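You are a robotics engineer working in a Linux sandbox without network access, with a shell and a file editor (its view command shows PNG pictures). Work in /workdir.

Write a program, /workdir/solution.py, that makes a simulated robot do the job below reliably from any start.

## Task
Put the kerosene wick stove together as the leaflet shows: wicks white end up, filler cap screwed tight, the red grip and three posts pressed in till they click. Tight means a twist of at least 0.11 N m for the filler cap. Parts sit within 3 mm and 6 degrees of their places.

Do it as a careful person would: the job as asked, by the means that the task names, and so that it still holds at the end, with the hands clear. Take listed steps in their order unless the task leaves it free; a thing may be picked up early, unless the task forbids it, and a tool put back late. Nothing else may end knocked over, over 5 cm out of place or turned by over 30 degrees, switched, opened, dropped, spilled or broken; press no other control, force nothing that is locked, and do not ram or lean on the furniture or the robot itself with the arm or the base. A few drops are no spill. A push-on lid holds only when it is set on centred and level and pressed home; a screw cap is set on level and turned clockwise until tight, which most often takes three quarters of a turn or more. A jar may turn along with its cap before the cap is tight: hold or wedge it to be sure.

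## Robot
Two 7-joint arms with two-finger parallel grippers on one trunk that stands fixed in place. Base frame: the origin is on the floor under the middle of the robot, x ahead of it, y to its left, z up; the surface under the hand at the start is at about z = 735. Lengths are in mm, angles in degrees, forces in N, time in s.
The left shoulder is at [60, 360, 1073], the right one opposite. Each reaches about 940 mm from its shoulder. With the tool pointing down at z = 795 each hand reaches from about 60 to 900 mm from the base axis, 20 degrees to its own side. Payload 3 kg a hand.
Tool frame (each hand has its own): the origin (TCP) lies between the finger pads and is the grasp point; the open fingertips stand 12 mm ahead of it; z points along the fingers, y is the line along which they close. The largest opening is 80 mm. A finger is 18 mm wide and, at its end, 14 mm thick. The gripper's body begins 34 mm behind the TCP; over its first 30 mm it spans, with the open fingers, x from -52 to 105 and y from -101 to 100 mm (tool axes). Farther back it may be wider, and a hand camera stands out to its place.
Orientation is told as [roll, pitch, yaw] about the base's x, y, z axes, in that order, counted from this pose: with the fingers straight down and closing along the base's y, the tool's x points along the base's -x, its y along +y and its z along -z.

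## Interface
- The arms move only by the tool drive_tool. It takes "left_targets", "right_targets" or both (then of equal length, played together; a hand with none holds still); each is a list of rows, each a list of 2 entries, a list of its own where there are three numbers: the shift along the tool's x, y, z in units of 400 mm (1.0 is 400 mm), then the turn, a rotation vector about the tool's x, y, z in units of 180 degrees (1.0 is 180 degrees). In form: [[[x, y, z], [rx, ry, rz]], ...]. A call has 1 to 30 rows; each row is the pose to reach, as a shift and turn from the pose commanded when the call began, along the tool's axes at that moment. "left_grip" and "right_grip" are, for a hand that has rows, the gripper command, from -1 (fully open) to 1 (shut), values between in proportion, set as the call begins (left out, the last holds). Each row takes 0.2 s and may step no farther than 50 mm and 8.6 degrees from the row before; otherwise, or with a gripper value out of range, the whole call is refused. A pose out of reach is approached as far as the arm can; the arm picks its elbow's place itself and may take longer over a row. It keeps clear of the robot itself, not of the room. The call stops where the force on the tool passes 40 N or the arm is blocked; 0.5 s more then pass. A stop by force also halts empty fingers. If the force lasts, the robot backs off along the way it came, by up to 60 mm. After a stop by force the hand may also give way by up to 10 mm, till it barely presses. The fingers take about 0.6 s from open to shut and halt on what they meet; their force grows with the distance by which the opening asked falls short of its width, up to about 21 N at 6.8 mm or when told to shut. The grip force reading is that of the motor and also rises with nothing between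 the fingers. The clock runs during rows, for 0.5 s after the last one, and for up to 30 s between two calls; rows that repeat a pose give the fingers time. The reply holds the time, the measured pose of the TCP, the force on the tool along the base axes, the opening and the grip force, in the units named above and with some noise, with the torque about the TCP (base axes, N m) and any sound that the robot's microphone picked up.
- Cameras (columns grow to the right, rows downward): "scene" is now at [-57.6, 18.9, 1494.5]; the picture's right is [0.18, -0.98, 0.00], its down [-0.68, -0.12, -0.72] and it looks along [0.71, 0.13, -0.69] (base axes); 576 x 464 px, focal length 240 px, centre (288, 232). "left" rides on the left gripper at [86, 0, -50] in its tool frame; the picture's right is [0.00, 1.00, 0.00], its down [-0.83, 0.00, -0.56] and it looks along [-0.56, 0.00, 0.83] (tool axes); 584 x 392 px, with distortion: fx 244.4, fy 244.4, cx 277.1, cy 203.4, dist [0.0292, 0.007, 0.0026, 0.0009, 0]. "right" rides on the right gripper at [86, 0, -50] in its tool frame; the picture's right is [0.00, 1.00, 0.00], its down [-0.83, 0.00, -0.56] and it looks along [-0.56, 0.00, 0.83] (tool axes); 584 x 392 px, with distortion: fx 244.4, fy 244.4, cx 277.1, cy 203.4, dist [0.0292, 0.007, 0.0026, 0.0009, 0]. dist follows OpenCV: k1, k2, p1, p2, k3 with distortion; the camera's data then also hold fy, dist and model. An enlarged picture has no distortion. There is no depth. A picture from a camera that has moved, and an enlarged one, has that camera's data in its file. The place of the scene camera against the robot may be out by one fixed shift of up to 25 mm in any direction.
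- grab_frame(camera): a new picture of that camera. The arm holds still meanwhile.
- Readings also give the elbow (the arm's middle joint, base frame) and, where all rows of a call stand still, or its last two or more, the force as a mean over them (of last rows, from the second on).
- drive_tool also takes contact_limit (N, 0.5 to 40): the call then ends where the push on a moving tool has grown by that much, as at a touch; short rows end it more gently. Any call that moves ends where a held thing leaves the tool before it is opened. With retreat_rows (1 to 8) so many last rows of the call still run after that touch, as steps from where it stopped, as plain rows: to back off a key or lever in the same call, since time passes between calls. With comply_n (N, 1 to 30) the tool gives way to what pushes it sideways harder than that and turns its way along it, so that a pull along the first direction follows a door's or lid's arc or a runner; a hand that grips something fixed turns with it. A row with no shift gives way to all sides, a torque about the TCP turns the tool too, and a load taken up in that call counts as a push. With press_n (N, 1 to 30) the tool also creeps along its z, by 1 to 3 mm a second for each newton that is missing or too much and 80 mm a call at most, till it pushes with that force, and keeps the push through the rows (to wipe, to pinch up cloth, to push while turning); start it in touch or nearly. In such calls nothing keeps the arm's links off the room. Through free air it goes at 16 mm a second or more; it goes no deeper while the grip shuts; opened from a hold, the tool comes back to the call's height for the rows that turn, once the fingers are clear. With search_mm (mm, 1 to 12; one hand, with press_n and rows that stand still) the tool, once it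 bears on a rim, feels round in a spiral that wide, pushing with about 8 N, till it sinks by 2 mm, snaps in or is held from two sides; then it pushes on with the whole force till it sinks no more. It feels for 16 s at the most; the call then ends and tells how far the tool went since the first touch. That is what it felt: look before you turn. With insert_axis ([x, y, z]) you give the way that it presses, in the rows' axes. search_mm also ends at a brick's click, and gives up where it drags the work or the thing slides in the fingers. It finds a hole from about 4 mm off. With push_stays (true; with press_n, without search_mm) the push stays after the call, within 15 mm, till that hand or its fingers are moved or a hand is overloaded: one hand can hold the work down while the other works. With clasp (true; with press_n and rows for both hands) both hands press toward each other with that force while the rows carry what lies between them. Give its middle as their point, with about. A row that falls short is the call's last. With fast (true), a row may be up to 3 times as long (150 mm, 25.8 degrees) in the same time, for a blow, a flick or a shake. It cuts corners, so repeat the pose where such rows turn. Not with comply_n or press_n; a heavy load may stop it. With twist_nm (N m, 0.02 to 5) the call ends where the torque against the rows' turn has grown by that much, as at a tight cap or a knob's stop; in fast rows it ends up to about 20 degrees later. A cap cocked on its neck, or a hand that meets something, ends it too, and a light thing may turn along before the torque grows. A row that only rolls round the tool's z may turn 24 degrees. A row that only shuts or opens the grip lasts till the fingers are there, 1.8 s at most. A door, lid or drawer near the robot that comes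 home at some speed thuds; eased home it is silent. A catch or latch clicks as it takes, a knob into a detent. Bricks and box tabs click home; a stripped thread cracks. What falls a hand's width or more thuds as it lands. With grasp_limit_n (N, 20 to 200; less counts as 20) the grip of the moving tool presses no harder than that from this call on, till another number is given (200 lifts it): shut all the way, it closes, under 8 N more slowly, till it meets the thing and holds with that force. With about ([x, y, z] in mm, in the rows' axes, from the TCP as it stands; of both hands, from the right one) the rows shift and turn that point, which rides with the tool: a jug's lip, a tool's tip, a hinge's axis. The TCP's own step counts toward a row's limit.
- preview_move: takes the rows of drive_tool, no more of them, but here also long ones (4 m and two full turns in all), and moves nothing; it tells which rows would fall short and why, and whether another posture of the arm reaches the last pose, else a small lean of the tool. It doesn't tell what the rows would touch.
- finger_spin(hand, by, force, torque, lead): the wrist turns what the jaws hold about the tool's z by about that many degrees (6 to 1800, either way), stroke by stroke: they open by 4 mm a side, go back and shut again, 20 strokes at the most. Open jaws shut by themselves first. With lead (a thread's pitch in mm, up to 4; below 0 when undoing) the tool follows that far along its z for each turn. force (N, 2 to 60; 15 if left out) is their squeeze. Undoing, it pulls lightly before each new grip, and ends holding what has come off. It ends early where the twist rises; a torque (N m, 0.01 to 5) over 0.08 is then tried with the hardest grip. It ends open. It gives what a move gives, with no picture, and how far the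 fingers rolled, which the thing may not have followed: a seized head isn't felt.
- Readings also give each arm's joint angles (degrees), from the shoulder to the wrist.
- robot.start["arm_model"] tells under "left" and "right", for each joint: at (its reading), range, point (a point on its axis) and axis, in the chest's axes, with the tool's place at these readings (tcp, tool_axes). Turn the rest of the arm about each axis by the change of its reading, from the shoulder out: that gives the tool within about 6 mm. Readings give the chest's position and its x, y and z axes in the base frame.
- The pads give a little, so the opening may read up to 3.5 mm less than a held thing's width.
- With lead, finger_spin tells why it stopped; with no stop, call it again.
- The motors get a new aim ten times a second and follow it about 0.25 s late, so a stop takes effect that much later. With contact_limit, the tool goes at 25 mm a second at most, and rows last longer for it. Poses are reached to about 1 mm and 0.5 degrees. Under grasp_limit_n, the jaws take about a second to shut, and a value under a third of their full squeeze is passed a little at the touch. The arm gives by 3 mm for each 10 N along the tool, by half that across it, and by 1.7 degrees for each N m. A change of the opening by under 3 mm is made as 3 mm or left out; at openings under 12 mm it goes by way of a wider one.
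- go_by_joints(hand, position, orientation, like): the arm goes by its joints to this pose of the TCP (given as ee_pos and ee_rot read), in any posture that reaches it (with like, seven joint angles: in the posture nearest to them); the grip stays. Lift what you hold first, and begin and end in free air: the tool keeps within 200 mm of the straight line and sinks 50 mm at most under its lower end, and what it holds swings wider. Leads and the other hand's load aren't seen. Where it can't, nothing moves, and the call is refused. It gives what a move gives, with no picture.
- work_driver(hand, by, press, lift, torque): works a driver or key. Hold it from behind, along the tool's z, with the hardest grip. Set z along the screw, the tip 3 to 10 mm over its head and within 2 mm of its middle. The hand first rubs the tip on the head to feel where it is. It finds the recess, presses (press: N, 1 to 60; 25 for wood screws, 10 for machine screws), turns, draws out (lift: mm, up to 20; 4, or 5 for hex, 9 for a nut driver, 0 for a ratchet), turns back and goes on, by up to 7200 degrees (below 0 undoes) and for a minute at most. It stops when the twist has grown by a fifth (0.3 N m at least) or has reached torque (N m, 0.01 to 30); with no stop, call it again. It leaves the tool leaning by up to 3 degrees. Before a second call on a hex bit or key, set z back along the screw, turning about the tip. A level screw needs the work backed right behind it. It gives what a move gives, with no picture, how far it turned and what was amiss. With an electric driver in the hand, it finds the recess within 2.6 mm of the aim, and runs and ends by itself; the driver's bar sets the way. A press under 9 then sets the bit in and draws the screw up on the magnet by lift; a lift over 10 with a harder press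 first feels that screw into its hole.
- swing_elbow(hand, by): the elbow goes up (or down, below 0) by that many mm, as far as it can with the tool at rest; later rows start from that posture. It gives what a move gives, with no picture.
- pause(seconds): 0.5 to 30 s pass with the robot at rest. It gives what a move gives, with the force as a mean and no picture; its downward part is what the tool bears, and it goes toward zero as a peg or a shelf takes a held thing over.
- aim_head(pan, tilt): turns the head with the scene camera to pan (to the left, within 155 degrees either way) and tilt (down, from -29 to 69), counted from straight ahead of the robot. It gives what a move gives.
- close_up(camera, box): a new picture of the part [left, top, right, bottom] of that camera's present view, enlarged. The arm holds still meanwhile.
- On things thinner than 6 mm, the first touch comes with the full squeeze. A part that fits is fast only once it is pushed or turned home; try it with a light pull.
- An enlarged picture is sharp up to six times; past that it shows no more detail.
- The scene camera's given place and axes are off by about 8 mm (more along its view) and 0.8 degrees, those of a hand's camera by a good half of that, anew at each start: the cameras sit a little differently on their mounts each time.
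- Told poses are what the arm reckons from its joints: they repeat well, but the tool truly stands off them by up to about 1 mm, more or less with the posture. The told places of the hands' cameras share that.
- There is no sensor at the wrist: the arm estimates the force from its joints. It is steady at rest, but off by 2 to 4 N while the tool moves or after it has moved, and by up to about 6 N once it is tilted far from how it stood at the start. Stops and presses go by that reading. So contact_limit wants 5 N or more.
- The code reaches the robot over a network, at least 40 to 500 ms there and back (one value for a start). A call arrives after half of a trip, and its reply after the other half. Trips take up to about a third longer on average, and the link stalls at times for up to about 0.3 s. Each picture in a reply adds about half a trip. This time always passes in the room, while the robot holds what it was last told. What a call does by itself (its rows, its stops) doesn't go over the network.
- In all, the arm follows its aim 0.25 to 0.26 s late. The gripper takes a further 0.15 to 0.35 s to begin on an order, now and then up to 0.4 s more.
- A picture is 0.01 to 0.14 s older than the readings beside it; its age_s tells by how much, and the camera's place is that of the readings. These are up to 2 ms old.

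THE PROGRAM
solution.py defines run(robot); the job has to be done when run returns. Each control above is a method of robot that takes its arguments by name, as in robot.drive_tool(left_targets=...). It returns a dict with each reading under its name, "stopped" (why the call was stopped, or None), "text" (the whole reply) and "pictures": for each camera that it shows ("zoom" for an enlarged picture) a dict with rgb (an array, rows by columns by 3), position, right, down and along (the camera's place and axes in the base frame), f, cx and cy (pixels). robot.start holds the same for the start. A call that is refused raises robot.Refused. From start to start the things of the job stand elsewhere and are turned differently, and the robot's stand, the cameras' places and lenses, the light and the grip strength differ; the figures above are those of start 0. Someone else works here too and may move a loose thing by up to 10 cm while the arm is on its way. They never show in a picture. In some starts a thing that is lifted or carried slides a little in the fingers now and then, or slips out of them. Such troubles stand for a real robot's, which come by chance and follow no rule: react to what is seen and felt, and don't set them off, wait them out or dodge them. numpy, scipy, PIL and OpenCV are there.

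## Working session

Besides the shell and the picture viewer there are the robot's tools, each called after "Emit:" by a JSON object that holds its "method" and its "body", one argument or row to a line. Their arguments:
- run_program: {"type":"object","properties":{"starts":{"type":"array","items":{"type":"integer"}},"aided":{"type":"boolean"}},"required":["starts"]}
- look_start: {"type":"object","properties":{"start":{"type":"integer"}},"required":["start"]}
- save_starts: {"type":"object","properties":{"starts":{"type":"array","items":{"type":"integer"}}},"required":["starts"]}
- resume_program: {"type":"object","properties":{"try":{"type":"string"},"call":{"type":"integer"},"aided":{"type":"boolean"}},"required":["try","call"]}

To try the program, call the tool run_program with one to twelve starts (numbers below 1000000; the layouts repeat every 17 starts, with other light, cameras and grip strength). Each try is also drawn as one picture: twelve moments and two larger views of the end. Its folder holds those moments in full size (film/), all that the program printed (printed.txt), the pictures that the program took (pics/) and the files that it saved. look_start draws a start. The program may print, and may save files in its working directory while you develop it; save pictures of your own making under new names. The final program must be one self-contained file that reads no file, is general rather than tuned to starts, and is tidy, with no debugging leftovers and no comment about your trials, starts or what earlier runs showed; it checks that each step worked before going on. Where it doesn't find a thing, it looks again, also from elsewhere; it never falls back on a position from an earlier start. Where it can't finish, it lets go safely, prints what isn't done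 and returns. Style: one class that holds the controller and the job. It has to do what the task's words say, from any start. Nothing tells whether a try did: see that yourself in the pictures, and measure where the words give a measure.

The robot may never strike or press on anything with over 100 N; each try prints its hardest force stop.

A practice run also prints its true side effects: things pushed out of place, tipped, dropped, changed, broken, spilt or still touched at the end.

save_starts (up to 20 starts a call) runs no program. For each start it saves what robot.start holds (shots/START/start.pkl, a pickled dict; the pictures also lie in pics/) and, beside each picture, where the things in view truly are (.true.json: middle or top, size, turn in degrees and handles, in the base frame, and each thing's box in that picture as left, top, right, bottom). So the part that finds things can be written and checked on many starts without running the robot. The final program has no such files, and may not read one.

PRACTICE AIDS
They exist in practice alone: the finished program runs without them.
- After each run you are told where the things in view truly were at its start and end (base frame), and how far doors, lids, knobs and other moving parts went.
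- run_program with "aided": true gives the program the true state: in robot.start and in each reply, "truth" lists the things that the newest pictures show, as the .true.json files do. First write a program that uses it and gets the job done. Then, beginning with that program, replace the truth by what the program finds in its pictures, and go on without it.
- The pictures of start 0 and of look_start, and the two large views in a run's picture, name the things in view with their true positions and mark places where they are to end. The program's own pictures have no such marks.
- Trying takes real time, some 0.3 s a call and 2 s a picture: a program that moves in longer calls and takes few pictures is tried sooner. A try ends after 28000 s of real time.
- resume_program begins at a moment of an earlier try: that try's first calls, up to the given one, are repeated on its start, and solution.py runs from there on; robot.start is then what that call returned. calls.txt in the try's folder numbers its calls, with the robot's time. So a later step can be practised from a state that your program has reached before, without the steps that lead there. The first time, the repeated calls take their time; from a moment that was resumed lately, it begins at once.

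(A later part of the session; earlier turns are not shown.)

```bash
cd /workdir; cat src/a_geo.py src/b_shapes.py
```

```text
"""Puts the kerosene wick stove together with two arms and their hand cameras.

The cameras are calibrated on the tank and the racks, and the parts are found by matching their
edges in many pictures. Grasps and paths are checked against a height map of all that was found.

Lengths are in mm and angles in degrees. A pose is a 4 x 4 matrix, or a stack of them. A part's
own frame lies in the middle of its underside, with z pointing up when the part is in its place.
"""
from contextlib import suppress
from functools import cache, partial
from types import SimpleNamespace

import cv2
import numpy as np
from scipy.linalg import block_diag
from scipy.spatial.distance import cdist
from scipy.spatial.transform import Rotation

X, Y, Z = np.eye(3)


# ---------------------------------------------------------------------------------- poses

def motion(offset=(0, 0, 0), rotation=(0, 0, 0)):
    """The poses with these offsets and rotation vectors."""
    offset, rotation = np.asarray(offset, float), np.asarray(rotation, float)
    matrices = Rotation.from_rotvec(np.radians(rotation).reshape(-1, 3)).as_matrix()
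    pose = np.tile(np.eye(4), np.broadcast_shapes(offset.shape, rotation.shape)[:-1] + (1, 1))
    pose[..., :3, :3] = matrices.reshape(rotation.shape + (3,))
    pose[..., :3, 3] = offset
    return pose


def turn(axis, angles):
    return motion(rotation=np.multiply.outer(angles, axis))


def rise(heights):
    return motion(np.multiply.outer(heights, Z))


def inverse(pose):
    return np.linalg.inv(pose)


def spot(pose):
    return pose[..., :3, 3]


def axis_of(pose):
    return pose[..., :3, 2]


def rotation_of(pose):
    return np.degrees(Rotation.from_matrix(pose[..., :3, :3]).as_rotvec())


def carry(pose, points):
    """Points given in the frame of a pose, told in the frame that the pose is given in."""
    return points @ np.swapaxes(pose[..., :3, :3], -1, -2) + pose[..., None, :3, 3]


def length(vectors):
    return np.linalg.norm(vectors, axis=-1)


def unit(vectors):
    return vectors / np.maximum(length(vectors), 1e-9)[..., None]


def angle(a, b):
    return np.degrees(np.arccos(np.clip(np.sum(unit(a) * unit(b), -1), -1, 1)))


def swing(a, b):
    """The shortest rotation vector that turns the direction a into b."""
    return unit(np.cross(a, b)) * angle(a, b)[..., None]


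def bearing(vectors):
    return np.degrees(np.arctan2(vectors[..., 1], vectors[..., 0]))


def polar(radius, angles, z=0.0):
    a = np.radians(angles)
    return np.stack(np.broadcast_arrays(radius * np.cos(a), radius * np.sin(a), z), -1)


def wrap(angles):
    return (angles + 180) % 360 - 180


def ramp(values, zero, one):
    return np.clip((values - zero) / (one - zero), 0, 1)


def grid(*ranges):
    return np.stack(np.meshgrid(*ranges, indexing="ij"), -1).reshape(-1, len(ranges))


def spread(low, high, step):
    return np.linspace(low, high, int(np.ceil((high - low) / step)) + 1)


def box(low, high, step=2.0):
    """Points on the faces of a box."""
    points = grid(*(spread(a, b, step) for a, b in zip(low, high)))
    return points[(np.isclose(points, low) | np.isclose(points, high)).any(1)]


def apart(points, distance, count):
    """Indices of the first so many points that keep a distance from each other."""
    left, chosen = np.arange(len(points)), []
    while len(left) and len(chosen) < count:
        chosen.append(left[0])
        left = left[length(points[left] - points[left[0]]) > distance]
    return np.array(chosen, int)


# --------------------------------------------------------------------------------- shapes

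def piece(edges, skin, tubes=()):
    """Points on the edges that show, points on the surface, and the tubes that hide things.

    An edge point is a row of: its centre, its radius, the way out from the centre (zero on a
    tube's side, where that depends on the eye) and its face (1 up, -1 down, 0 a side, 2 a hole).
    A tube is a row of: the middle of its underside, its height, its radius and that of its bore.
    """
    return SimpleNamespace(edges=np.reshape(edges, (-1, 7)).astype(np.float32), skin=skin,
                           tubes=np.reshape(tubes, (-1, 6)))


def tube(radius, low, high, edges="", bore=0.0, at=0 * Z):
    """An upright cylinder. Edges that show: t(op), b(ottom), s(ides), h(ole in the top)."""
    rows = []
    for mark, r, z, face in (("t", radius, high, 1), ("b", radius, low, -1), ("h", bore, high, 2)):
        if mark in edges:
            ways = polar(1, np.linspace(0, 360, int(min(10 + r, 56)), endpoint=False))
            rows += [[*(at + z * Z), r, *way[:2], face] for way in ways]
    if "s" in edges:
        heights = np.linspace(low, high, int(np.clip((high - low) / 4, 2, 14)) + 2)[1:-1]
        rows += [[*(at + z * Z), r, 0, 0, 0] for r in (radius, -radius) for z in heights]
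    rings = [(radius, z) for z in spread(low, high, 2)]
    rings += [(r, z) for r in spread(bore, radius, 1.5) for z in (low, high)]
    skin = np.vstack([at + polar(r, spread(0, 360, 100 / max(r, 1)), z) for r, z in rings])
    return piece(rows, skin, [*(at + low * Z), high - low, radius, bore])


def slab(low, high, top, step=None, yaw=0):
    """A flat top between two corners. With a step, its edges show."""
    pose, rows = turn(Z, yaw), []
    for x, y, _ in box((*low, 0), (*high, 0), step) if step else ():
        way = np.isclose((x, y), high) * 1.0 - np.isclose((x, y), low)
        if np.isclose(length(way), 1):
            rows.append([*pose[:3, :3] @ (x, y, top), 0, *pose[:2, :2] @ way, 1])
    return piece(rows, carry(pose, box((*low, top), (*high, top))))


def shifted(whole, offset):
    return piece(whole.edges + np.r_[offset, 0, 0, 0, 0], whole.skin + offset,
                 whole.tubes + np.r_[offset, 0, 0, 0])


def shape(pieces, period=None, paint=()):
    """What a thing looks like and the room that it takes.

    It looks the same again after a turn by the period, or after any turn if there is none. Its
    paint gives the colours that show at some heights along its axis.
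    """
    form = SimpleNamespace(**{key: np.vstack([getattr(p, key) for p in pieces])
                              for key in ("edges", "skin", "tubes")})
    form.period, form.paint = period, {colour: np.outer(zs, Z) for colour, zs in dict(paint).items()}
    form.height, form.radius = form.skin[:, 2].max(), length(form.skin[:, :2]).max()
    cells = np.round(form.skin / np.clip(form.radius / 4, 3, 8))
    form.hull = form.skin[np.unique(cells, axis=0, return_index=True)[1]]
    return form


def make(kind, pose):
    return SimpleNamespace(kind=kind, form=SHAPES[kind], pose=pose)


def middle(thing):
    return spot(thing.pose @ rise(thing.form.height / 2))


def skin_of(things):
    return np.vstack([np.zeros((0, 3))] + [carry(thing.pose, thing.form.skin) for thing in things])


def among(thing, things):
    return any(thing is other for other in things)


def is_upright(thing):
    return angle(axis_of(thing.pose), Z) < 5


def levelled(thing):
    """The pose of an upright thing, set flat on the table or the board if it is that low."""
    level = next((z for z in (TABLE, BOARD) if abs(spot(thing.pose)[2] - z) < 3), None)
    if level is None:
        return thing.pose
    return motion([*middle(thing)[:2], level]) @ turn(Z, bearing(thing.pose[:, 0]))


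def gap_between(a, b):
    return cdist(carry(a.pose, a.form.hull), carry(b.pose, b.form.hull)).min()


def overlap(a, b):
    """Whether much of one thing would lie inside the other."""
    x, y, z = carry(inverse(b.pose) @ a.pose, a.form.hull).T
    tubes = b.form.tubes.T[..., None]
    radii = np.hypot(x - tubes[0], y - tubes[1])
    inside = (radii < tubes[4]) & (radii >= tubes[5]) & (z > tubes[2]) & (z < tubes[2] + tubes[3])
    return inside.any(0).mean() > 0.08


TABLE, BOARD = 735.0, 747.0
THIRDS, SIXTHS = np.arange(0, 360, 120), np.arange(0, 360, 60)
NECK, SPINDLE = polar(87, 180), polar(87, -60)
SHAPES = {
    "tank": shape(
        [tube(106, 0, 42), tube(98, 42, 49), tube(20.4, 49, 64, "t"),
         tube(46.7, 49, 58.8, "h", 45.3), tube(59.8, 49, 60, "th", 57.8),
         tube(9.4, 49, 62.2, "th", 7.8, NECK), tube(6.7, 49, 53.8, "t", at=SPINDLE),
         tube(2.5, 53, 66, at=SPINDLE)]
        + [tube(9, 49, 70, "th", 7.5, at) for at in polar(36, SIXTHS)]
        + [tube(10.8, 49, 68, "th", 9, at) for at in polar(84, THIRDS)], period=360),
    "neck": shape([tube(9.4, 0, 13.2)]),
    "racks": shape(
        [slab((-34.5, -119), (-5.5, 120), 16, 8), slab((33, -124), (67, 5), 25, 8)]
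        + [tube(6.8, 15, 16, "t", at=np.array([-20, y, 0])) for y in range(-100, 101, 40)], 360),
    "wick": shape([tube(6, 0, 36.5, "bst"), tube(5.3, 36.5, 45.8, "st")],
                  paint={"brass": (6, 14, 22), "white": (42, 45)}),
    "filler cap": shape([tube(14.5, 0, 16.8, "bst")], paint={"brass": (3, 9, 15)}),
    "red grip": shape([tube(12, 0, 18.6, "bst")], paint={"red": (3, 9, 15)}),
    "narrow sleeve": shape([tube(25.8, 0, 84, "bsth", 22.8)]),
    "wide sleeve": shape([tube(51.5, 0, 90, "bsth", 49.1)]),
    "drum": shape([tube(65.5, 0, 108, "bsth", 62)]),
    "spreader": shape([tube(21, 0, 6), tube(28.8, 6, 9.5, "t"), tube(7.6, 9.5, 27, "st")],
                      paint={"grey": (2, 9, 20)}),
    "post": shape([tube(7, 0, 120.8, "st"), tube(4, 120.8, 130, "s"), tube(2, 130, 134)]),
    "pan support": shape(
        [tube(85.6, 0.5, 3.5, "th", 79.4)]
        + [tube(11.5, 0, 8, "th", 4.7, at) for at in polar(84, THIRDS)]
        + [slab((35, -3), (94, 3), 22.5, 6, yaw) for yaw in THIRDS + 60], period=120),
    # The board, with the leaflet behind it and the tub beside it.
    "bench": shape([slab((-170, -440), (170, 440), 0), slab((180, -190), (300, 260), 320),
                    slab((-110, 470), (300, 750), 160)]),
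}
RACKS = np.array([-120.0, -250, 0])  # in the board's frame

# Where the parts belong in the tank's frame, in the order of the leaflet's steps.
SEATS = {
    "red grip": [SPINDLE + 54 * Z], "filler cap": [NECK + 56 * Z], "wick": polar(36, SIXTHS, 50),
    "narrow sleeve": [50 * Z], "wide sleeve": [50 * Z], "drum": [50 * Z], "spreader": [126 * Z],
    "post": polar(84, THIRDS, 50), "pan support": [171 * Z],
}
```

```bash
cd /workdir; cat src/c_vision.py
```

```text
# --------------------------------------------------------------------------------- vision

def outline(edges, eyes):
    """For each eye (in the thing's frame): edge points, their tangents, and which face the eye."""
    centres, radii, faces = edges[:, :3], edges[:, 3], edges[:, 6]
    x, y, z = np.moveaxis(eyes[:, None, :].astype(np.float32) - centres, -1, 0)
    away = np.hypot(x, y) + 1e-6
    cos = np.minimum(np.abs(radii) / away, 1)
    sin = np.sqrt(1 - cos * cos) * np.sign(radii)
    side = faces == 0
    wx = np.where(side, (cos * x - sin * y) / away, edges[:, 4])
    wy = np.where(side, (cos * y + sin * x) / away, edges[:, 5])
    points = centres + np.stack([wx, wy, 0 * wx], -1) * np.abs(radii)[:, None]
    tangents = np.stack([-wy * ~side, wx * ~side, side + 0 * wx], -1)
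    flank = (wx * x + wy * y > radii) & (faces != 2)
    return points, tangents, np.where(side, cos < 0.5, flank | (z * faces > 0))


def blocked(tubes, points, eye):
    """Which points the tubes hide from the eye; all in the same frame."""
    start, ray = points - tubes[:, None, :3], eye - points + 1e-6
    height, radius, bore = tubes.T[3:, :, None]
    ends = np.clip([(z - start[..., 2]) / ray[:, 2] for z in (0.2, height - 0.2)], 0, 1)
    first, last, start, ray = ends.min(0), ends.max(0), start[..., :2], ray[:, :2]
    nearest = np.clip(-np.sum(start * ray, -1) / np.sum(ray * ray, -1), first, last)
    radii = length(start + np.stack([nearest, first, last])[..., None] * ray)
    return ((last > first) & (radii[0] < radius - 0.2) & (radii.max(0) > bore + 0.2)).any(0)


def pixels(view, points):
    """Where points, given in the camera's frame, show in its picture."""
    return points[..., :2] / np.maximum(points[..., 2:], 1) * view.focal + view.centre


def sample(image, places):
    """Values of an image at places (any shape x 2); zero outside of it."""
    flat = places.reshape(-1, 2).astype(np.float32)
    rows = np.pad(flat, ((0, -len(flat) % 1024 or 1024), (0, 0))).reshape(-1, 1024, 2)
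    values = cv2.remap(image, rows, None, cv2.INTER_LINEAR).reshape(-1, *image.shape[2:])
    return values[:len(flat)].reshape(places.shape[:-1] + image.shape[2:])


def in_sight(view, points, others=()):
    """Where points of the room show in a view, and which of them nothing hides."""
    local = carry(inverse(view.camera), points)
    places = pixels(view, local)
    shown = sample(view.range, places) > np.abs(local[..., 2])
    for other in others:
        frame = inverse(other.pose)
        local, eye = carry(frame, points[shown]), spot(frame @ view.camera)
        bounds = np.array([[0, 0, -1, other.form.height + 2, other.form.radius + 1, -1]])
        hidden = blocked(bounds, local, eye)
        if hidden.any():
            hidden[hidden] = blocked(other.form.tubes, local[hidden], eye)
            shown[shown] = ~hidden
    return places, shown


def hide(view, things):
    """The same view, with its range of sight ending just before the things."""
    local = carry(inverse(view.camera), skin_of(things))
    places = np.round(pixels(view, local)).astype(int)
    inside = np.all((places >= 0) & (places < view.range.shape[::-1]), 1) & (local[:, 2] > 0)
    depth = np.full_like(view.range, np.inf)
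    np.minimum.at(depth, tuple(places[inside].T[::-1]), local[inside, 2].astype(np.float32) - 1)
    depth = np.minimum(view.range, cv2.erode(depth, np.ones((3, 3))))
    return SimpleNamespace(**{**vars(view), "range": depth})


def visible_edges(thing, view, others):
    """The thing's edge points in sight, where they show, and their directions in the picture."""
    eye = spot(inverse(thing.pose) @ view.camera)
    points, tangents, facing = (a[0] for a in outline(thing.form.edges, eye[None]))
    points, tangents = points[facing], tangents[facing]
    places, shown = in_sight(view, carry(thing.pose, points), others)
    points, places = points[shown], places[shown]
    ahead = pixels(view, carry(inverse(view.camera) @ thing.pose, points + 0.1 * tangents[shown]))
    return points, places, unit(ahead - places)


def edge_field(image):
    """Per pixel, the doubled direction of the edge there; its length goes from 0 to 1."""
    gx, gy = (cv2.Sobel(image, -1, *d) / 8 for d in ((1, 0), (0, 1)))
    xx, yy, xy = ((a * b).mean(2) for a, b in ((gx, gx), (gy, gy), (gx, gy)))
    return np.dstack([yy - xx, -2 * xy]) / (xx + yy + 3.5 ** 2)[..., None]


def agreement(values, x, y):
    """How well values of the edge field agree with edges in the directions x, y."""
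    return (values[..., 0] * (x * x - y * y) + values[..., 1] * 2 * x * y) / (x * x + y * y + 1e-9)


def edge_share(form, poses, views, blur, most=None):
    """For each pose, the share of the form's edges that the views show within blur (mm)."""
    edges = form.edges[::len(form.edges) // most + 1] if most else form.edges
    sums, counts = np.zeros((2, len(poses)))
    for view in views:
        frame = inverse(view.camera).astype(np.float32)
        middles = carry(frame, spot(poses) + axis_of(poses) * form.height / 2)
        inside = np.flatnonzero(sample(view.range, pixels(view, middles)))
        if not len(inside):
            continue
        sigma = np.clip(blur * view.focal / np.median(middles[inside, 2]), 0.3, 8)
        field = np.dstack([cv2.GaussianBlur(view.field, (0, 0), sigma), view.range])
        for some in np.array_split(inside, len(inside) * len(edges) // 50000 + 1):
            local = frame @ poses[some].astype(np.float32)
            eyes = -np.einsum("nij,ni->nj", local[:, :3, :3], spot(local))
            points, tangents, facing = outline(edges, eyes)
            points, tangents = carry(local, points), tangents @ local[:, :3, :3].swapaxes(1, 2)
            ways = tangents[..., :2] * points[..., 2:] - points[..., :2] * tangents[..., 2:]
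            values = sample(field, pixels(view, points))
            weights = facing & (values[..., 2] > np.abs(points[..., 2]))
            sums[some] += np.sum(agreement(values, ways[..., 0], ways[..., 1]) * weights, 1)
            counts[some] += np.sum(weights, 1)
    return sums / (counts + 0.5 * len(edges))


def colour_share(colour, points, views, others=(), unseen=0.0):
    """For each group of points (groups x points x 3), the share that the views show in a colour."""
    sums, counts = np.zeros((2,) + points.shape[:2])
    for view in views:
        places, shown = in_sight(view, points, others)
        red, green, blue = (sample(view.image, places[shown]) + 4).T
        warm, yellow = np.log(red / green), np.log(green / blue)
        grey = ramp(np.abs(warm) + np.abs(yellow), 0.38, 0.26)
        sums[shown] += {"red": ramp(warm, 0.4, 0.6), "grey": grey,
                        "brass": ramp(yellow, 0.45, 0.62) * ramp(warm, 0.7, 0.55),
                        "white": grey * ramp(green / view.brightness, 0.8, 1.1)}[colour]
        counts += shown
    return (sums.sum(1) + unseen / 2) / (counts.sum(1) + 1 / 2)


def paint_share(form, poses, views, others=()):
    """For each pose, how far the views show the form's colours where they belong (0 to 1)."""
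    shares = np.ones(len(poses))
    for colour, points in form.paint.items():
        shares *= ramp(colour_share(colour, carry(poses, points), views, others, 0.5), 0.1, 0.45)
    return shares


def evidence(thing, views, others=(), slack=0.3):
    """How well the views show a thing within slack (mm) of its pose, from 0 to 1, and how many
    whole outlines of it they should show."""
    values = [np.zeros(0)]
    for view in views:
        _, places, along = visible_edges(thing, view, [*others, thing])
        reach = slack * view.focal / length(middle(thing) - spot(view.camera))
        across = np.multiply.outer(spread(-reach, reach, 0.7), along[:, ::-1] * (1, -1))
        values.append(agreement(sample(view.field, places + across), *along.T).max(0))
    values = np.concatenate(values)
    paint = paint_share(thing.form, thing.pose[None], views, others)[0]
    return values.sum() / max(len(values), 1) * paint, len(values) / len(thing.form.edges)


def belief(thing, views):
    share, seen = evidence(thing, views)
    return share * seen / (seen + 0.4)


def match(thing, view, others, reach):
    """Finds the picture's edges within reach (mm) of the thing's own.

    Gives the edge points in the thing's frame, their normals in the picture, where the edges lie
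    along those, and how strong they are.
    """
    points, places, along = visible_edges(thing, view, [*others, thing])
    normals = along[:, ::-1] * (1, -1)
    depths = carry(inverse(view.camera) @ thing.pose, points)[:, 2]
    span = np.maximum(reach * view.focal / depths, 1.5)
    widest = int(span.max(initial=0) + 2)
    steps = spread(-widest, widest, 0.5)
    lines = places[:, None] + steps[:, None] * normals[:, None]
    profile = sum(sample(view.image, lines + k * along[:, None]) for k in (-1.5, 0, 1.5)) / 3
    slope = length(profile[:, 2:] - profile[:, :-2]) / 3 ** 0.5
    left, peak, right, steps = slope[:, :-2], slope[:, 1:-1], slope[:, 2:], steps[2:-2]
    strength = peak ** 2 / (peak ** 2 + 5.0 ** 2) * ((peak >= left) & (peak > right))
    strength *= np.abs(steps) <= span[:, None]
    best = np.argmax(strength * np.sqrt(peak) * np.exp(-(steps / span[:, None]) ** 2), 1)
    left, peak, right, strength = (a[np.arange(len(best)), best]
                                   for a in (left, peak, right, strength))
    rest = np.clip(0.25 * (right - left) / (2 * peak - left - right + 1e-6), -0.25, 0.25)
    return SimpleNamespace(points=points, normals=normals, strength=strength,
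                           edges=np.sum(places * normals, 1) + steps[best] + rest)


def misfit(found, thing, view):
    """How far (mm) the matched edges lie off, and how that changes with a small motion of the
    thing and of the camera, each in its own frame."""
    local = inverse(view.camera) @ thing.pose
    points = carry(local, found.points)
    errors = np.sum(pixels(view, points) * found.normals, 1) - found.edges
    pull = np.c_[found.normals, -np.sum(found.normals * points[:, :2], 1) / points[:, 2]]
    own = pull @ local[:3, :3]
    return (errors * points[:, 2] / view.focal,
            np.c_[own, np.radians(np.cross(found.points, own))],
            -np.c_[pull, np.radians(np.cross(points, pull))])


def doubt(thing, shifts, turns, axes=None):
    """The weight of what is known of a pose, given how far it may shift along and turn about the
    axes of another pose, or else about its middle along the room's axes."""
    to_axes = inverse(motion(middle(thing)) if axes is None else axes) @ thing.pose
    rotation = to_axes[:3, :3]
    lever = np.radians(np.cross(spot(to_axes), rotation.T).T)
    rows = np.block([[rotation, lever], [np.zeros((3, 3)), rotation]]) / np.r_[shifts, turns][:, None]
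    return rows.T @ rows + np.diag([0, 0, 0, 0, 0, 0 if thing.form.period else 1e4])


def standing(thing, shift):
    return doubt(thing, (shift, shift, 0.01), (0.01, 0.01, 10))


def adjust(things, doubts, views, others, reaches, mounts=None, first=None):
    """Moves the things, and the cameras on their mounts if given, till the edges agree.

    Each round matches edges within one of the reaches; first may give the matches to begin with.
    """
    hands, count = sorted({view.hand for view in views}) if mounts else [], len(things)
    known = block_diag(*doubts, *[np.diag(np.repeat([5.0, 0.5], 3) ** -2)] * len(hands))
    total = np.concatenate([np.zeros(6 * count)]
                           + [np.r_[spot(mounts[h]), rotation_of(mounts[h])] for h in hands])
    for reach in reaches:
        matches = first or [(i, view, match(thing, view, others, reach))
                            for i, thing in enumerate(things) for view in views]
        for scale in (50, 5, 1, 0.4) if first else (0.4 * reach,) * 3:
            matrix, vector = known.copy(), known @ total
            for i, view, found in (m for m in matches if len(m[2].points)):
                errors, by_thing, by_camera = misfit(found, things[i], view)
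                blocks = [i] + [count + k for k, hand in enumerate(hands) if hand == view.hand]
                columns = np.add.outer(6 * np.array(blocks), np.arange(6)).ravel()
                slopes = np.c_[by_thing, by_camera][:, :len(columns)]
                weighted = slopes.T * found.strength / (1 + (errors / scale) ** 2) / 0.7 ** 2
                matrix[np.ix_(columns, columns)] += weighted @ slopes
                vector[columns] += weighted @ errors
            steps = -np.linalg.solve(matrix, vector).reshape(-1, 6)
            total += steps.ravel()
            for thing, step in zip(things, steps):
                thing.pose = thing.pose @ motion(step[:3], step[3:])
            for hand, step in zip(hands, steps[count:]):
                mounts[hand] = mounts[hand] @ motion(step[:3], step[3:])
            for view in views if mounts else ():
                view.camera = view.told @ mounts[view.hand]
        first = None


def guesses(form, grounds, tilt, views, count):
    """The likeliest poses of a thing that has this tilt and rests over one of the ground points."""
    leaning = turn(Y, tilt) @ rise(-form.height / 2)
    middles = grounds - carry(leaning, form.hull)[:, 2].min() * Z
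    if form.paint:
        shares = sum(colour_share(colour, middles[:, None], views) for colour in form.paint)
        likeliest = np.argsort(-shares)[:800]
        middles = middles[likeliest[shares[likeliest] > 0.2]]
    found, scores = [np.zeros((0, 4, 4))], [np.zeros(0)]
    for heading in (range(0, 360, 15) if tilt % 180 else [0]) if len(middles) else []:
        poses = motion(middles) @ turn(Z, heading) @ leaning
        score = edge_share(form, poses, views, 1.2 + form.radius / 40, 24 + int(form.radius))
        best = np.argsort(-score)[:300]
        found.append(poses[best])
        scores.append(score[best] * paint_share(form, poses[best], views))
    poses = np.concatenate(found)[np.argsort(-np.concatenate(scores))]
    return poses[apart(spot(poses @ rise(form.height / 2)), min(form.radius + 3, 25), count)]


def polish(form, poses, views, random):
    """Improves each of the poses by trying smaller and smaller changes."""
    def best(trials, blur, most=None):
        flat = trials.reshape(-1, 4, 4)
        scores = edge_share(form, flat, views, blur, most) * paint_share(form, flat, views)
        return trials[np.arange(len(trials)), scores.reshape(len(trials), -1).argmax(1)]

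    size = (len(poses), 50)
    for scale in (2.5, 2.0, 1.6, 1.2, 0.9, 0.6):
        if form.period and scale >= 2:
            poses = best(poses[:, None] @ turn(Z, np.arange(0, form.period, 2)), 0.6 * scale)
        steps = random.normal(0, scale, size + (6,)) * (random.random(size + (6,)) < 0.5)
        steps[:, 0] = 0
        pivots = rise(form.height * random.integers(0, 2, size))
        turns = np.degrees(steps[..., 3:] * 2 / np.hypot(form.height, 2 * form.radius))
        changes = pivots @ motion(steps[..., :3], turns) @ inverse(pivots)
        poses = best(poses[:, None] @ changes, 0.6 * scale, 100)
    return poses


def candidates(form, grounds, tilts, views, count, random):
    """So many well matched poses of a thing for each of the tilts."""
    poses = np.concatenate([guesses(form, grounds, tilt, views, count) for tilt in tilts])
    return polish(form, poses, views, random) if len(poses) and views else []
```

```bash
cd /workdir; cat src/d_plan.py; cat dev/wrap.py dev/build.sh
```

```text
# ------------------------------------------------------------------------------- planning

SHOULDERS = {"left": np.array([60.0, 360, 1073]), "right": np.array([60.0, -360, 1073])}
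MID_ROLL = {"left": -45, "right": 45}
REACH = 702  # from the shoulder to the wrist
DOWN = turn(Y, 180)
MAP_CORNER, MAP_SIZE = np.array([380, -800]), (820, 1700)
BODY = np.vstack([
    box((-21, -101, -42), (21, 101, -34), 8), box((-25, -102, -107), (25, 102, -44), 11),
    box((-33, -33, -107), (33, 33, -85), 11), box((-53, -17, -82), (-28, 17, -40), 9),
    box((74, -15, -77), (106, 15, -42), 9), box((25, -7, -94), (80, 7, -64), 11),
    *(polar(49, spread(0, 360, 15), z) for z in spread(-200, -107, 16))])

# Width between the pads, place of the grip seen from above, and the heights that the pads may take.
HOLDS = {
    "red grip": (24, 0 * X, 0, 18.6), "filler cap": (29, 0 * X, 0, 16.8),
    "wick": (12, 0 * X, 0, 36.5), "narrow sleeve": (51.6, 0 * X, 0, 84),
    "wide sleeve": (3, 50.3 * Y, 0, 90), "drum": (3.5, 63.7 * Y, 0, 108),
    "spreader": (15.5, 0 * X, 9.5, 27), "post": (14, 0 * X, 0, 120.8),
    "pan support": (6, -46 * X, 3, 22.5), "neck": (18.8, 0 * X, 0, 13.2),
}


def finger(opening, side):
    """Points on the tip and on the root of a finger, in the tool's frame."""
    tip, root = box((-9, 0, -5.3), (9, 14, 12.3), 3.6), box((-11, 0, -34), (11, 14, -5.3), 5)
    root[:, 1] += 6 + 6 * ramp(root[:, 2], -5.3, -22) - 6 * ramp(root[:, 2], -12, -5.3)
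    return [(points + opening / 2 * Y) * (1, side, 1) for points in (tip, root)]


@cache
def fingers(opening):
    return np.vstack(finger(opening, 1) + finger(opening, -1))


def cells(points):
    found = np.clip(points[..., :2] - MAP_CORNER + 0.5, 0, np.subtract(MAP_SIZE, 1)).astype(int)
    return found[..., 0], found[..., 1]


def room_of(things):
    """Height maps of the things, a cell to a millimetre, by the margin that they keep."""
    heights, points = np.full(MAP_SIZE, TABLE, np.float32), skin_of(things).astype(np.float32)
    np.maximum.at(heights, cells(points), points[:, 2])
    shapes = {1: cv2.MORPH_RECT, 4: cv2.MORPH_ELLIPSE, 9: cv2.MORPH_ELLIPSE, 50: cv2.MORPH_RECT}
    return {margin: cv2.dilate(heights, cv2.getStructuringElement(kind, (2 * margin + 1,) * 2))
            for margin, kind in shapes.items()}


def ground_points(things, centre, halves, step):
    """Points round a centre at each height that something may rest on there."""
    places = centre[:2] + grid(*(spread(-half, half, step) for half in halves))
    top, near = room_of(things)[1], np.ones((21, 21))
    levels = np.stack([cv2.erode(np.minimum(top, BOARD), near), cv2.dilate(np.minimum(top, BOARD), near),
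                       top])[(slice(None), *cells(places))]
    keep = np.r_[[levels[0] > 0], np.diff(levels, axis=0) > 5]
    return np.vstack([np.c_[places, level][mask] for level, mask in zip(levels, keep & (levels < 900))])


def headroom(heights, poses, points):
    """For each pose, how far its points stay above a height map."""
    points = carry(poses.astype(np.float32), points.astype(np.float32))
    return (points[..., 2] - heights[cells(points)]).min(-1)


def flange(hand, poses):
    """From the shoulder to where the tool's axis meets the wrist."""
    return spot(poses) - 207 * axis_of(poses) - SHOULDERS[hand]


def wrist(hand, poses):
    end, axis = flange(hand, poses), axis_of(poses)
    return end - 88 * unit(end - axis * np.sum(end * axis, -1, keepdims=True))


def roll(hand, poses):
    """How far the wrist's last joint stands from the middle of its range, roughly."""
    level = motion(rotation=swing(axis_of(poses), -Z)) @ poses
    return wrap(bearing(-level[..., :3, 0]) - bearing(flange(hand, poses)) - MID_ROLL[hand])


def arm_headroom(room, hand, poses):
    joint = wrist(hand, poses)
    points = SHOULDERS[hand] + np.stack([flange(hand, poses), joint, 0.85 * joint, 0.7 * joint])
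    return (points[..., 2] - room[50][cells(points)]).min(0) - 65


def safe_height(room, hand, poses, opening, load):
    """The heights at which the tool, its load and the arm clear everything with a good margin."""
    gaps = headroom(room[9], poses, np.vstack([fingers(opening), BODY, load]))
    return spot(poses)[..., 2] + 12 - np.minimum(gaps, arm_headroom(room, hand, poses))


def sweep(hand, start, goal, shares, floor=0):
    """Poses on the way between two others: not below the floor, and within the wrist's range."""
    ends = np.array([start, goal])
    yaws = roll(hand, ends) + bearing(flange(hand, ends)) + MID_ROLL[hand]
    mix = np.c_[1 - shares, shares]
    poses = motion(mix @ spot(ends), mix @ swing(-Z, axis_of(ends))) @ turn(Z, mix @ yaws) @ DOWN
    poses[:, 2, 3] = np.maximum(poses[:, 2, 3], floor)
    joint = wrist(hand, poses)
    beyond = np.maximum(length(joint) - max(REACH, length(wrist(hand, ends)).max()) - 3, 0)
    return motion(-beyond[:, None] * unit(joint * (1, 1, 0))) @ poses


def paced(way, step=42):
    """Rows along a way (a function from shares to poses) that start and end gently."""
    for count in range(2, 200):
        poses = way((1 - np.cos(np.linspace(0, np.pi, count))) / 2)
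        moves = inverse(poses[:-1]) @ poses[1:]
        if length(spot(moves)).max() <= step and length(rotation_of(moves)).max() <= 8:
            break
    return poses[1:]


def line(start, goal, shares):
    shift, turning = spot(goal) - spot(start), rotation_of(inverse(start) @ goal)
    return motion(np.outer(shares, shift)) @ start @ motion(rotation=np.outer(shares, turning))


def tool_costs(room, hand, poses, opening, budget=np.inf, slack=False):
    """How awkward each pose of the tool is; infinite if it is out of reach or touches something."""
    stretch, rolled = length(wrist(hand, poses)), np.abs(roll(hand, poses))
    costs = ((angle(axis_of(poses), -Z) / 22) ** 2 + 6 * ramp(stretch, 640, REACH) ** 2
             + 3 * ramp(rolled, 90, 150) ** 2)
    costs[(stretch > REACH + 5 * slack) | (rolled > 150 + 8 * slack)
          | (arm_headroom(room, hand, poses) < -5 * slack)] = np.inf
    for margin, points, least, weight in (
            (1, fingers(opening), 1 - slack, np.inf), (1 if slack else 4, BODY, 2, np.inf),
            (4, fingers(opening), 3, 3), (9, BODY, 8, 3)):
        left = np.flatnonzero(costs < budget)
        lack = ramp(headroom(room[margin], poses[left], points), least, least - 3)
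        costs[left[lack > 0]] += weight * lack[lack > 0]
    return costs


@cache
def grasps_for(kind):
    """Poses of the tool in a part's frame that give a good hold, the best first."""
    width, place, low, high = HOLDS[kind]
    tilt, depth, aside, flip = grid(np.arange(-70, 71, 5.0), (-5, -2, 1, 4, 8, 12, 17),
                                    (0, 4, 8), (0, 180) if place.any() else (0,)).T
    offsets = np.c_[aside * np.sign(tilt), 0 * tilt, high - depth]
    poses = motion(place) @ turn(Z, flip) @ motion(offsets, np.outer(tilt, Y)) @ DOWN
    touched = carry(inverse(poses), place + np.outer(np.arange(low, high, 0.5), Z))
    contact = 0.5 * np.sum((np.abs(touched[..., 0]) < 8.5) & (np.abs(touched[..., 2] - 3.5) < 8.8), 1)
    costs = 6 * ramp(contact, 15, 5) ** 2 + aside / 4 + np.abs(depth - 4) / 40
    part, opening = make(kind, motion((750, 0, 900))), width + 12
    room = room_of([part])
    good = ((contact >= 6) & ((aside == 0) | (np.abs(tilt) >= 25) & ~place.any())
            & (headroom(room[1], part.pose @ poses, fingers(opening)) > 1)
            & (headroom(room[4], part.pose @ poses, BODY) > 3))
    least = costs + (tilt / 22) ** 2
    return [SimpleNamespace(pose=poses[k], cost=costs[k], least=least[k], opening=opening)
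            for k in np.argsort(least) if good[k]]


def fastening_grasps(kind):
    """Ways to hold the cap for screwing, to hold a post for pressing, or to push on the grip."""
    if kind == "post":
        return [grasp for grasp in grasps_for(kind) if angle(axis_of(grasp.pose), -Z) < 21]
    above, tilts = (9.7, [0]) if kind == "filler cap" else (23, [0, 5, -5, 10, -10, 15, -15])
    return [SimpleNamespace(pose=rise(above) @ turn(Y, tilt) @ DOWN @ rise(-12.3), cost=0,
                            least=(tilt / 22) ** 2, opening=HOLDS[kind][0] + 12) for tilt in tilts]


def spun(form, pose):
    """The poses of a part that look the same, as far as their y axis is about level."""
    if form.period:
        return pose @ turn(Z, np.arange(0, 360, form.period))
    poses = pose @ turn(Z, bearing(pose[2, :2]) + np.arange(0, 360, 10))
    return poses[np.abs(poses[:, 2, 1]) < 0.26]


def cheapest(room, hands, grasps, sources, targets, shunned, extra=0.0, budget=60.0):
    """The best way to take a part from one of the source poses to one of the target poses.

    Without sources, the part is in the hand already. Poses of the tool near shunned ones cost more.
    """
    def costs_of(hand, poses, opening, limit):
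        costs = tool_costs(room, hand, poses, opening, limit)
        for other_hand, pose, penalty in shunned:
            near = length(spot(poses) - spot(pose)) < 15
            alike = np.einsum("nij,ij->n", poses[:, :3, :3], pose[:3, :3]) > 2.95
            costs[near & alike & (hand == other_hand)] += penalty
        return costs

    best = None
    for grasp, hand in ((grasp, hand) for grasp in grasps for hand in hands):
        if grasp.least >= budget:
            break
        puts, picks = targets @ grasp.pose, None if sources is None else sources @ grasp.pose
        costs = np.zeros((1, 1)) + grasp.cost
        if picks is not None:
            costs = costs + costs_of(hand, picks, grasp.opening, budget - grasp.least)[:, None]
            if costs.min() >= budget:
                continue
            costs = costs + np.abs(roll(hand, picks)[:, None] - roll(hand, puts)) / 200
        costs = costs + extra + costs_of(hand, puts, grasp.opening, budget - costs.min())
        source, target = np.unravel_index(np.argmin(costs), costs.shape)
        if costs[source, target] < budget:
            budget = costs[source, target]
            best = SimpleNamespace(
                hand=hand, grasp=grasp, cost=budget, source=source, target=targets[target],
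                pick=None if picks is None else picks[source], put=puts[target])
    return best


def free_spots(room, form, origin, count=10):
    """Places on the board with room for a part, the most open and the handiest first."""
    space = cv2.distanceTransform(np.uint8(np.abs(room[1] - BOARD) < 0.5), cv2.DIST_L2, 5)
    space = np.minimum(space - 0.7 * form.radius, cv2.distanceTransform(
        np.uint8(room[1] < BOARD + 0.5), cv2.DIST_L2, 5) - form.radius)[::5, ::5]
    places = np.argwhere(space > 10) * 5 + MAP_CORNER
    far = [np.maximum(length(places - shoulder[:2]) - 750, 0) for shoulder in SHOULDERS.values()]
    costs = (0.4 * np.minimum(*far) + 0.1 * np.maximum(*far) + 0.02 * length(places - origin[:2])
             - np.minimum(space[space > 10], 35))
    places = places[np.argsort(costs)]
    places = places[apart(places, 45, count)]
    return motion(np.c_[places, np.full(len(places), BOARD)])


# ---- dev wrapper
import sys as _sys, time as _time, pickle as _pickle, traceback as _tb, os as _os, resource as _res
_sys.path.insert(0,'/workdir/dev')
cv2.setNumThreads(1)
np.set_printoptions(precision=1,suppress=True,linewidth=200)
_log=None; _B=None; _depth=[0]
def _p(*a):
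    print('%5.0f %4.0f'%(_B.reply.get('time_s',0) if _B else 0,_time.process_time()),' '*_depth[0],*a,file=_log,flush=True)
def _ps(p):
    if p is None: return '-'
    return '[%.1f %.1f %.1f|t%.0f@%.0f]'%(*spot(p),angle(axis_of(p),Z),bearing(axis_of(p)))
def _ts(p,h):
    if p is None: return '-'
    return '[%.0f %.0f %.0f|t%.0f@%.0f r%.0f s%.0f]'%(*spot(p),angle(axis_of(p),-Z),bearing(axis_of(p)),roll(h,p),length(wrist(h,p)))
def _snap(b):
    f=lambda t:(t.kind,None if t.pose is None else t.pose.copy(),getattr(t,'in_hand',None))
    return dict(hand=b.hand,stove=b.stove and f(b.stove),fixtures=[f(t) for t in b.fixtures],loose=[f(t) for t in b.loose],lost=[f(t) for t in b.lost],held=b.held and f(b.held),fitted=list(b.fitted),mounts=dict(b.mounts),goal=b.goal)
def _trace(name,before=None,after=None):
    f=getattr(StoveBuilder,name)
    def g(self,*a,**k):
        c=before and before(self,*a,**k)
        if isinstance(c,str): _p(name,c)
        _depth[0]+=1
        try: r=f(self,*a,**k)
        except Exception as e:
            if not hasattr(e,'_s'): e._s=1; _p('!!',name,repr(e))
            raise
        finally: _depth[0]-=1
        if after:
            m=after(self,r,c,*a,**k)
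            if m: _p(name,m)
        return r
    setattr(StoveBuilder,name,g)
_n=[0]; _st=[]
def _call_after(s,r,c,control,**k):
    _n[0]+=1; t=s.reply['text']; known=('time_s','left_','right_','chest','head pan','left joints','right joints')
    if control=='close_up':
        _pickle.dump(dict(n=_n[0],pic=s.reply['pictures']['zoom'],reply={k:v for k,v in s.reply.items() if k not in('pictures','text')},snap=_snap(s),where=[f.name for f in _tb.extract_stack() if f.name not in('g','run','call','picture')][-4:]),_pics); _pics.flush(); return
    x=' | '.join(l for l in t.split('\n') if not l.startswith(known) and l.strip() and not l.startswith('stopped: no'))
    x=x.replace("the force on the tool changed by as much as was asked; the commanded pose now lies on the row's line, as far along as the tool got","touch")
    if x or control!='drive_tool' or 'press_n' in k: return '#%d %s %s %s F%s op%.1f %s'%(_n[0],control,{a:b for a,b in k.items() if a in('press_n','search_mm','by')} or '',s.reading('ee_pos'),s.reading('ft_force'),s.reading('opening'),x[:330])
_trace('call',None,_call_after)
def _delta(a,b,h=0):
    d=spot(b@rise(h))-spot(a@rise(h)); return 'd%s a%.1f'%(d,length(rotation_of(inverse(a)@b)))
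_trace('refit',lambda s,t,v:(t.pose,),lambda s,r,c,t,v:'#%d %s %s %s ev%.2f/%.2f'%(_n[0],t.kind,_ps(t.pose),_delta(c[0],t.pose,t.form.height/2),*evidence(t,[v],s.things()+[s.held]*bool(s.held),.5)))
_trace('refit_held',lambda s,v:(s.held.in_hand,),lambda s,r,c,v:'#%d %s %s rot%s ev%.2f/%.2f op%.1f'%(_n[0],s.held.kind,_delta(c[0],s.held.in_hand),rotation_of(s.held.in_hand@inverse(c[0])),*evidence(s.held,[v],(),.5),s.reading('opening')))
_trace('lose',lambda s,t:'%s %s'%(t.kind,_ps(t.pose)))
_trace('restore',None,lambda s,r,c,t,p:'%s %s'%(t.kind,_ps(p)))
_trace('accept',lambda s,t,seat:'%s %s off%s'%(t.kind,seat,spot(inverse(s.stove.pose)@t.pose)-seat))
_trace('lower',None,lambda s,r,c,g:'gap %.1f err%s F%s'%(r,(spot(s.tool())-spot(g))[:2],s.reading('ft_force')))
_trace('checked',None,lambda s,m,c,p:'#%d %s %s cost%.1f grasp%s t%.0f pick%s put%s %s'%(_n[0],m.hand,m.part.kind if hasattr(m,'part') else '',m.cost,spot(m.grasp.pose),angle(axis_of(m.grasp.pose),-Z),_ts(m.pick,m.hand),_ts(m.put,m.hand),'ASIDE' if not getattr(m,'to_seat',1) else ''))
_trace('calibrate',None,lambda s,r,c,t,*a:'%s views%d %s %s'%(t.kind,len(r),_ps(t.pose),np.r_[spot(s.mounts[s.hand]),10*rotation_of(s.mounts[s.hand])]))
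_trace('find_landmark',None,lambda s,r,c,*a:'%s yaw%.1f'%(_ps(r.pose),bearing(r.pose[:,0])))
_trace('survey',None,lambda s,r,c:'%s'%[np.r_[spot(m),10*rotation_of(m)] for m in s.mounts.values()])
_trace('choose_goal',None,lambda s,r,c:'%s rel%s'%(r,r-spot(s.fixtures[-1].pose)))
_trace('recognise',lambda s,v,near=None:'#%d views%d near%s lost%s'%(_n[0],len(v),near,[t.kind for t in s.lost][:4]))
for _m in ('step','pick','put','fasten','travel','approach','bring_stove_near'): _trace(_m)
class _Proxy:
    def __init__(s,r): s.r=r
    def __getattr__(s,n): return getattr(s.r,n)
    def preview_move(s,**k):
        _n[0]+=1
        try: a=s.r.preview_move(**k)
        except Exception as e: _p('preview refused',e); raise
        if 'every row is in reach' not in a['text']: _p('preview',len(list(k.values())[0]),a['text'][:260].replace('\n',' | '))
        return a
def run(robot):
    global _log,_B,_pics
    _log=open('log.txt','w'); _pics=open('views.pkl','wb'); t0=_time.time()
    _B=StoveBuilder(_Proxy(robot))
    if DEV_STOP:
        try: eval(DEV_STOP)
        except Exception: _p(_tb.format_exc())
    else:
        try: _B.run()
        except Exception: _p(_tb.format_exc()); print(_tb.format_exc()[-600:])
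    _pickle.dump(dict(n=-1,snap=_snap(_B)),_pics); _pics.close()
    _p('END',[(k,len(v)) for k,v in _B.seats.items() if v],'real %.0f mem %d'%(_time.time()-t0,_res.getrusage(0).ru_maxrss/1024))
#!/bin/bash
cd /workdir; cat src/a_geo.py src/b_shapes.py src/c_vision.py src/d_plan.py src/e_robot.py > tmp/core.py
if [ "$1" = final ]; then cp tmp/core.py solution.py; else (cat tmp/core.py dev/wrap.py; echo "DEV_STOP='$1'") > solution.py; fi
python -m py_compile solution.py && wc -l tmp/core.py; python -m pyflakes tmp/core.py 2>/dev/null
```

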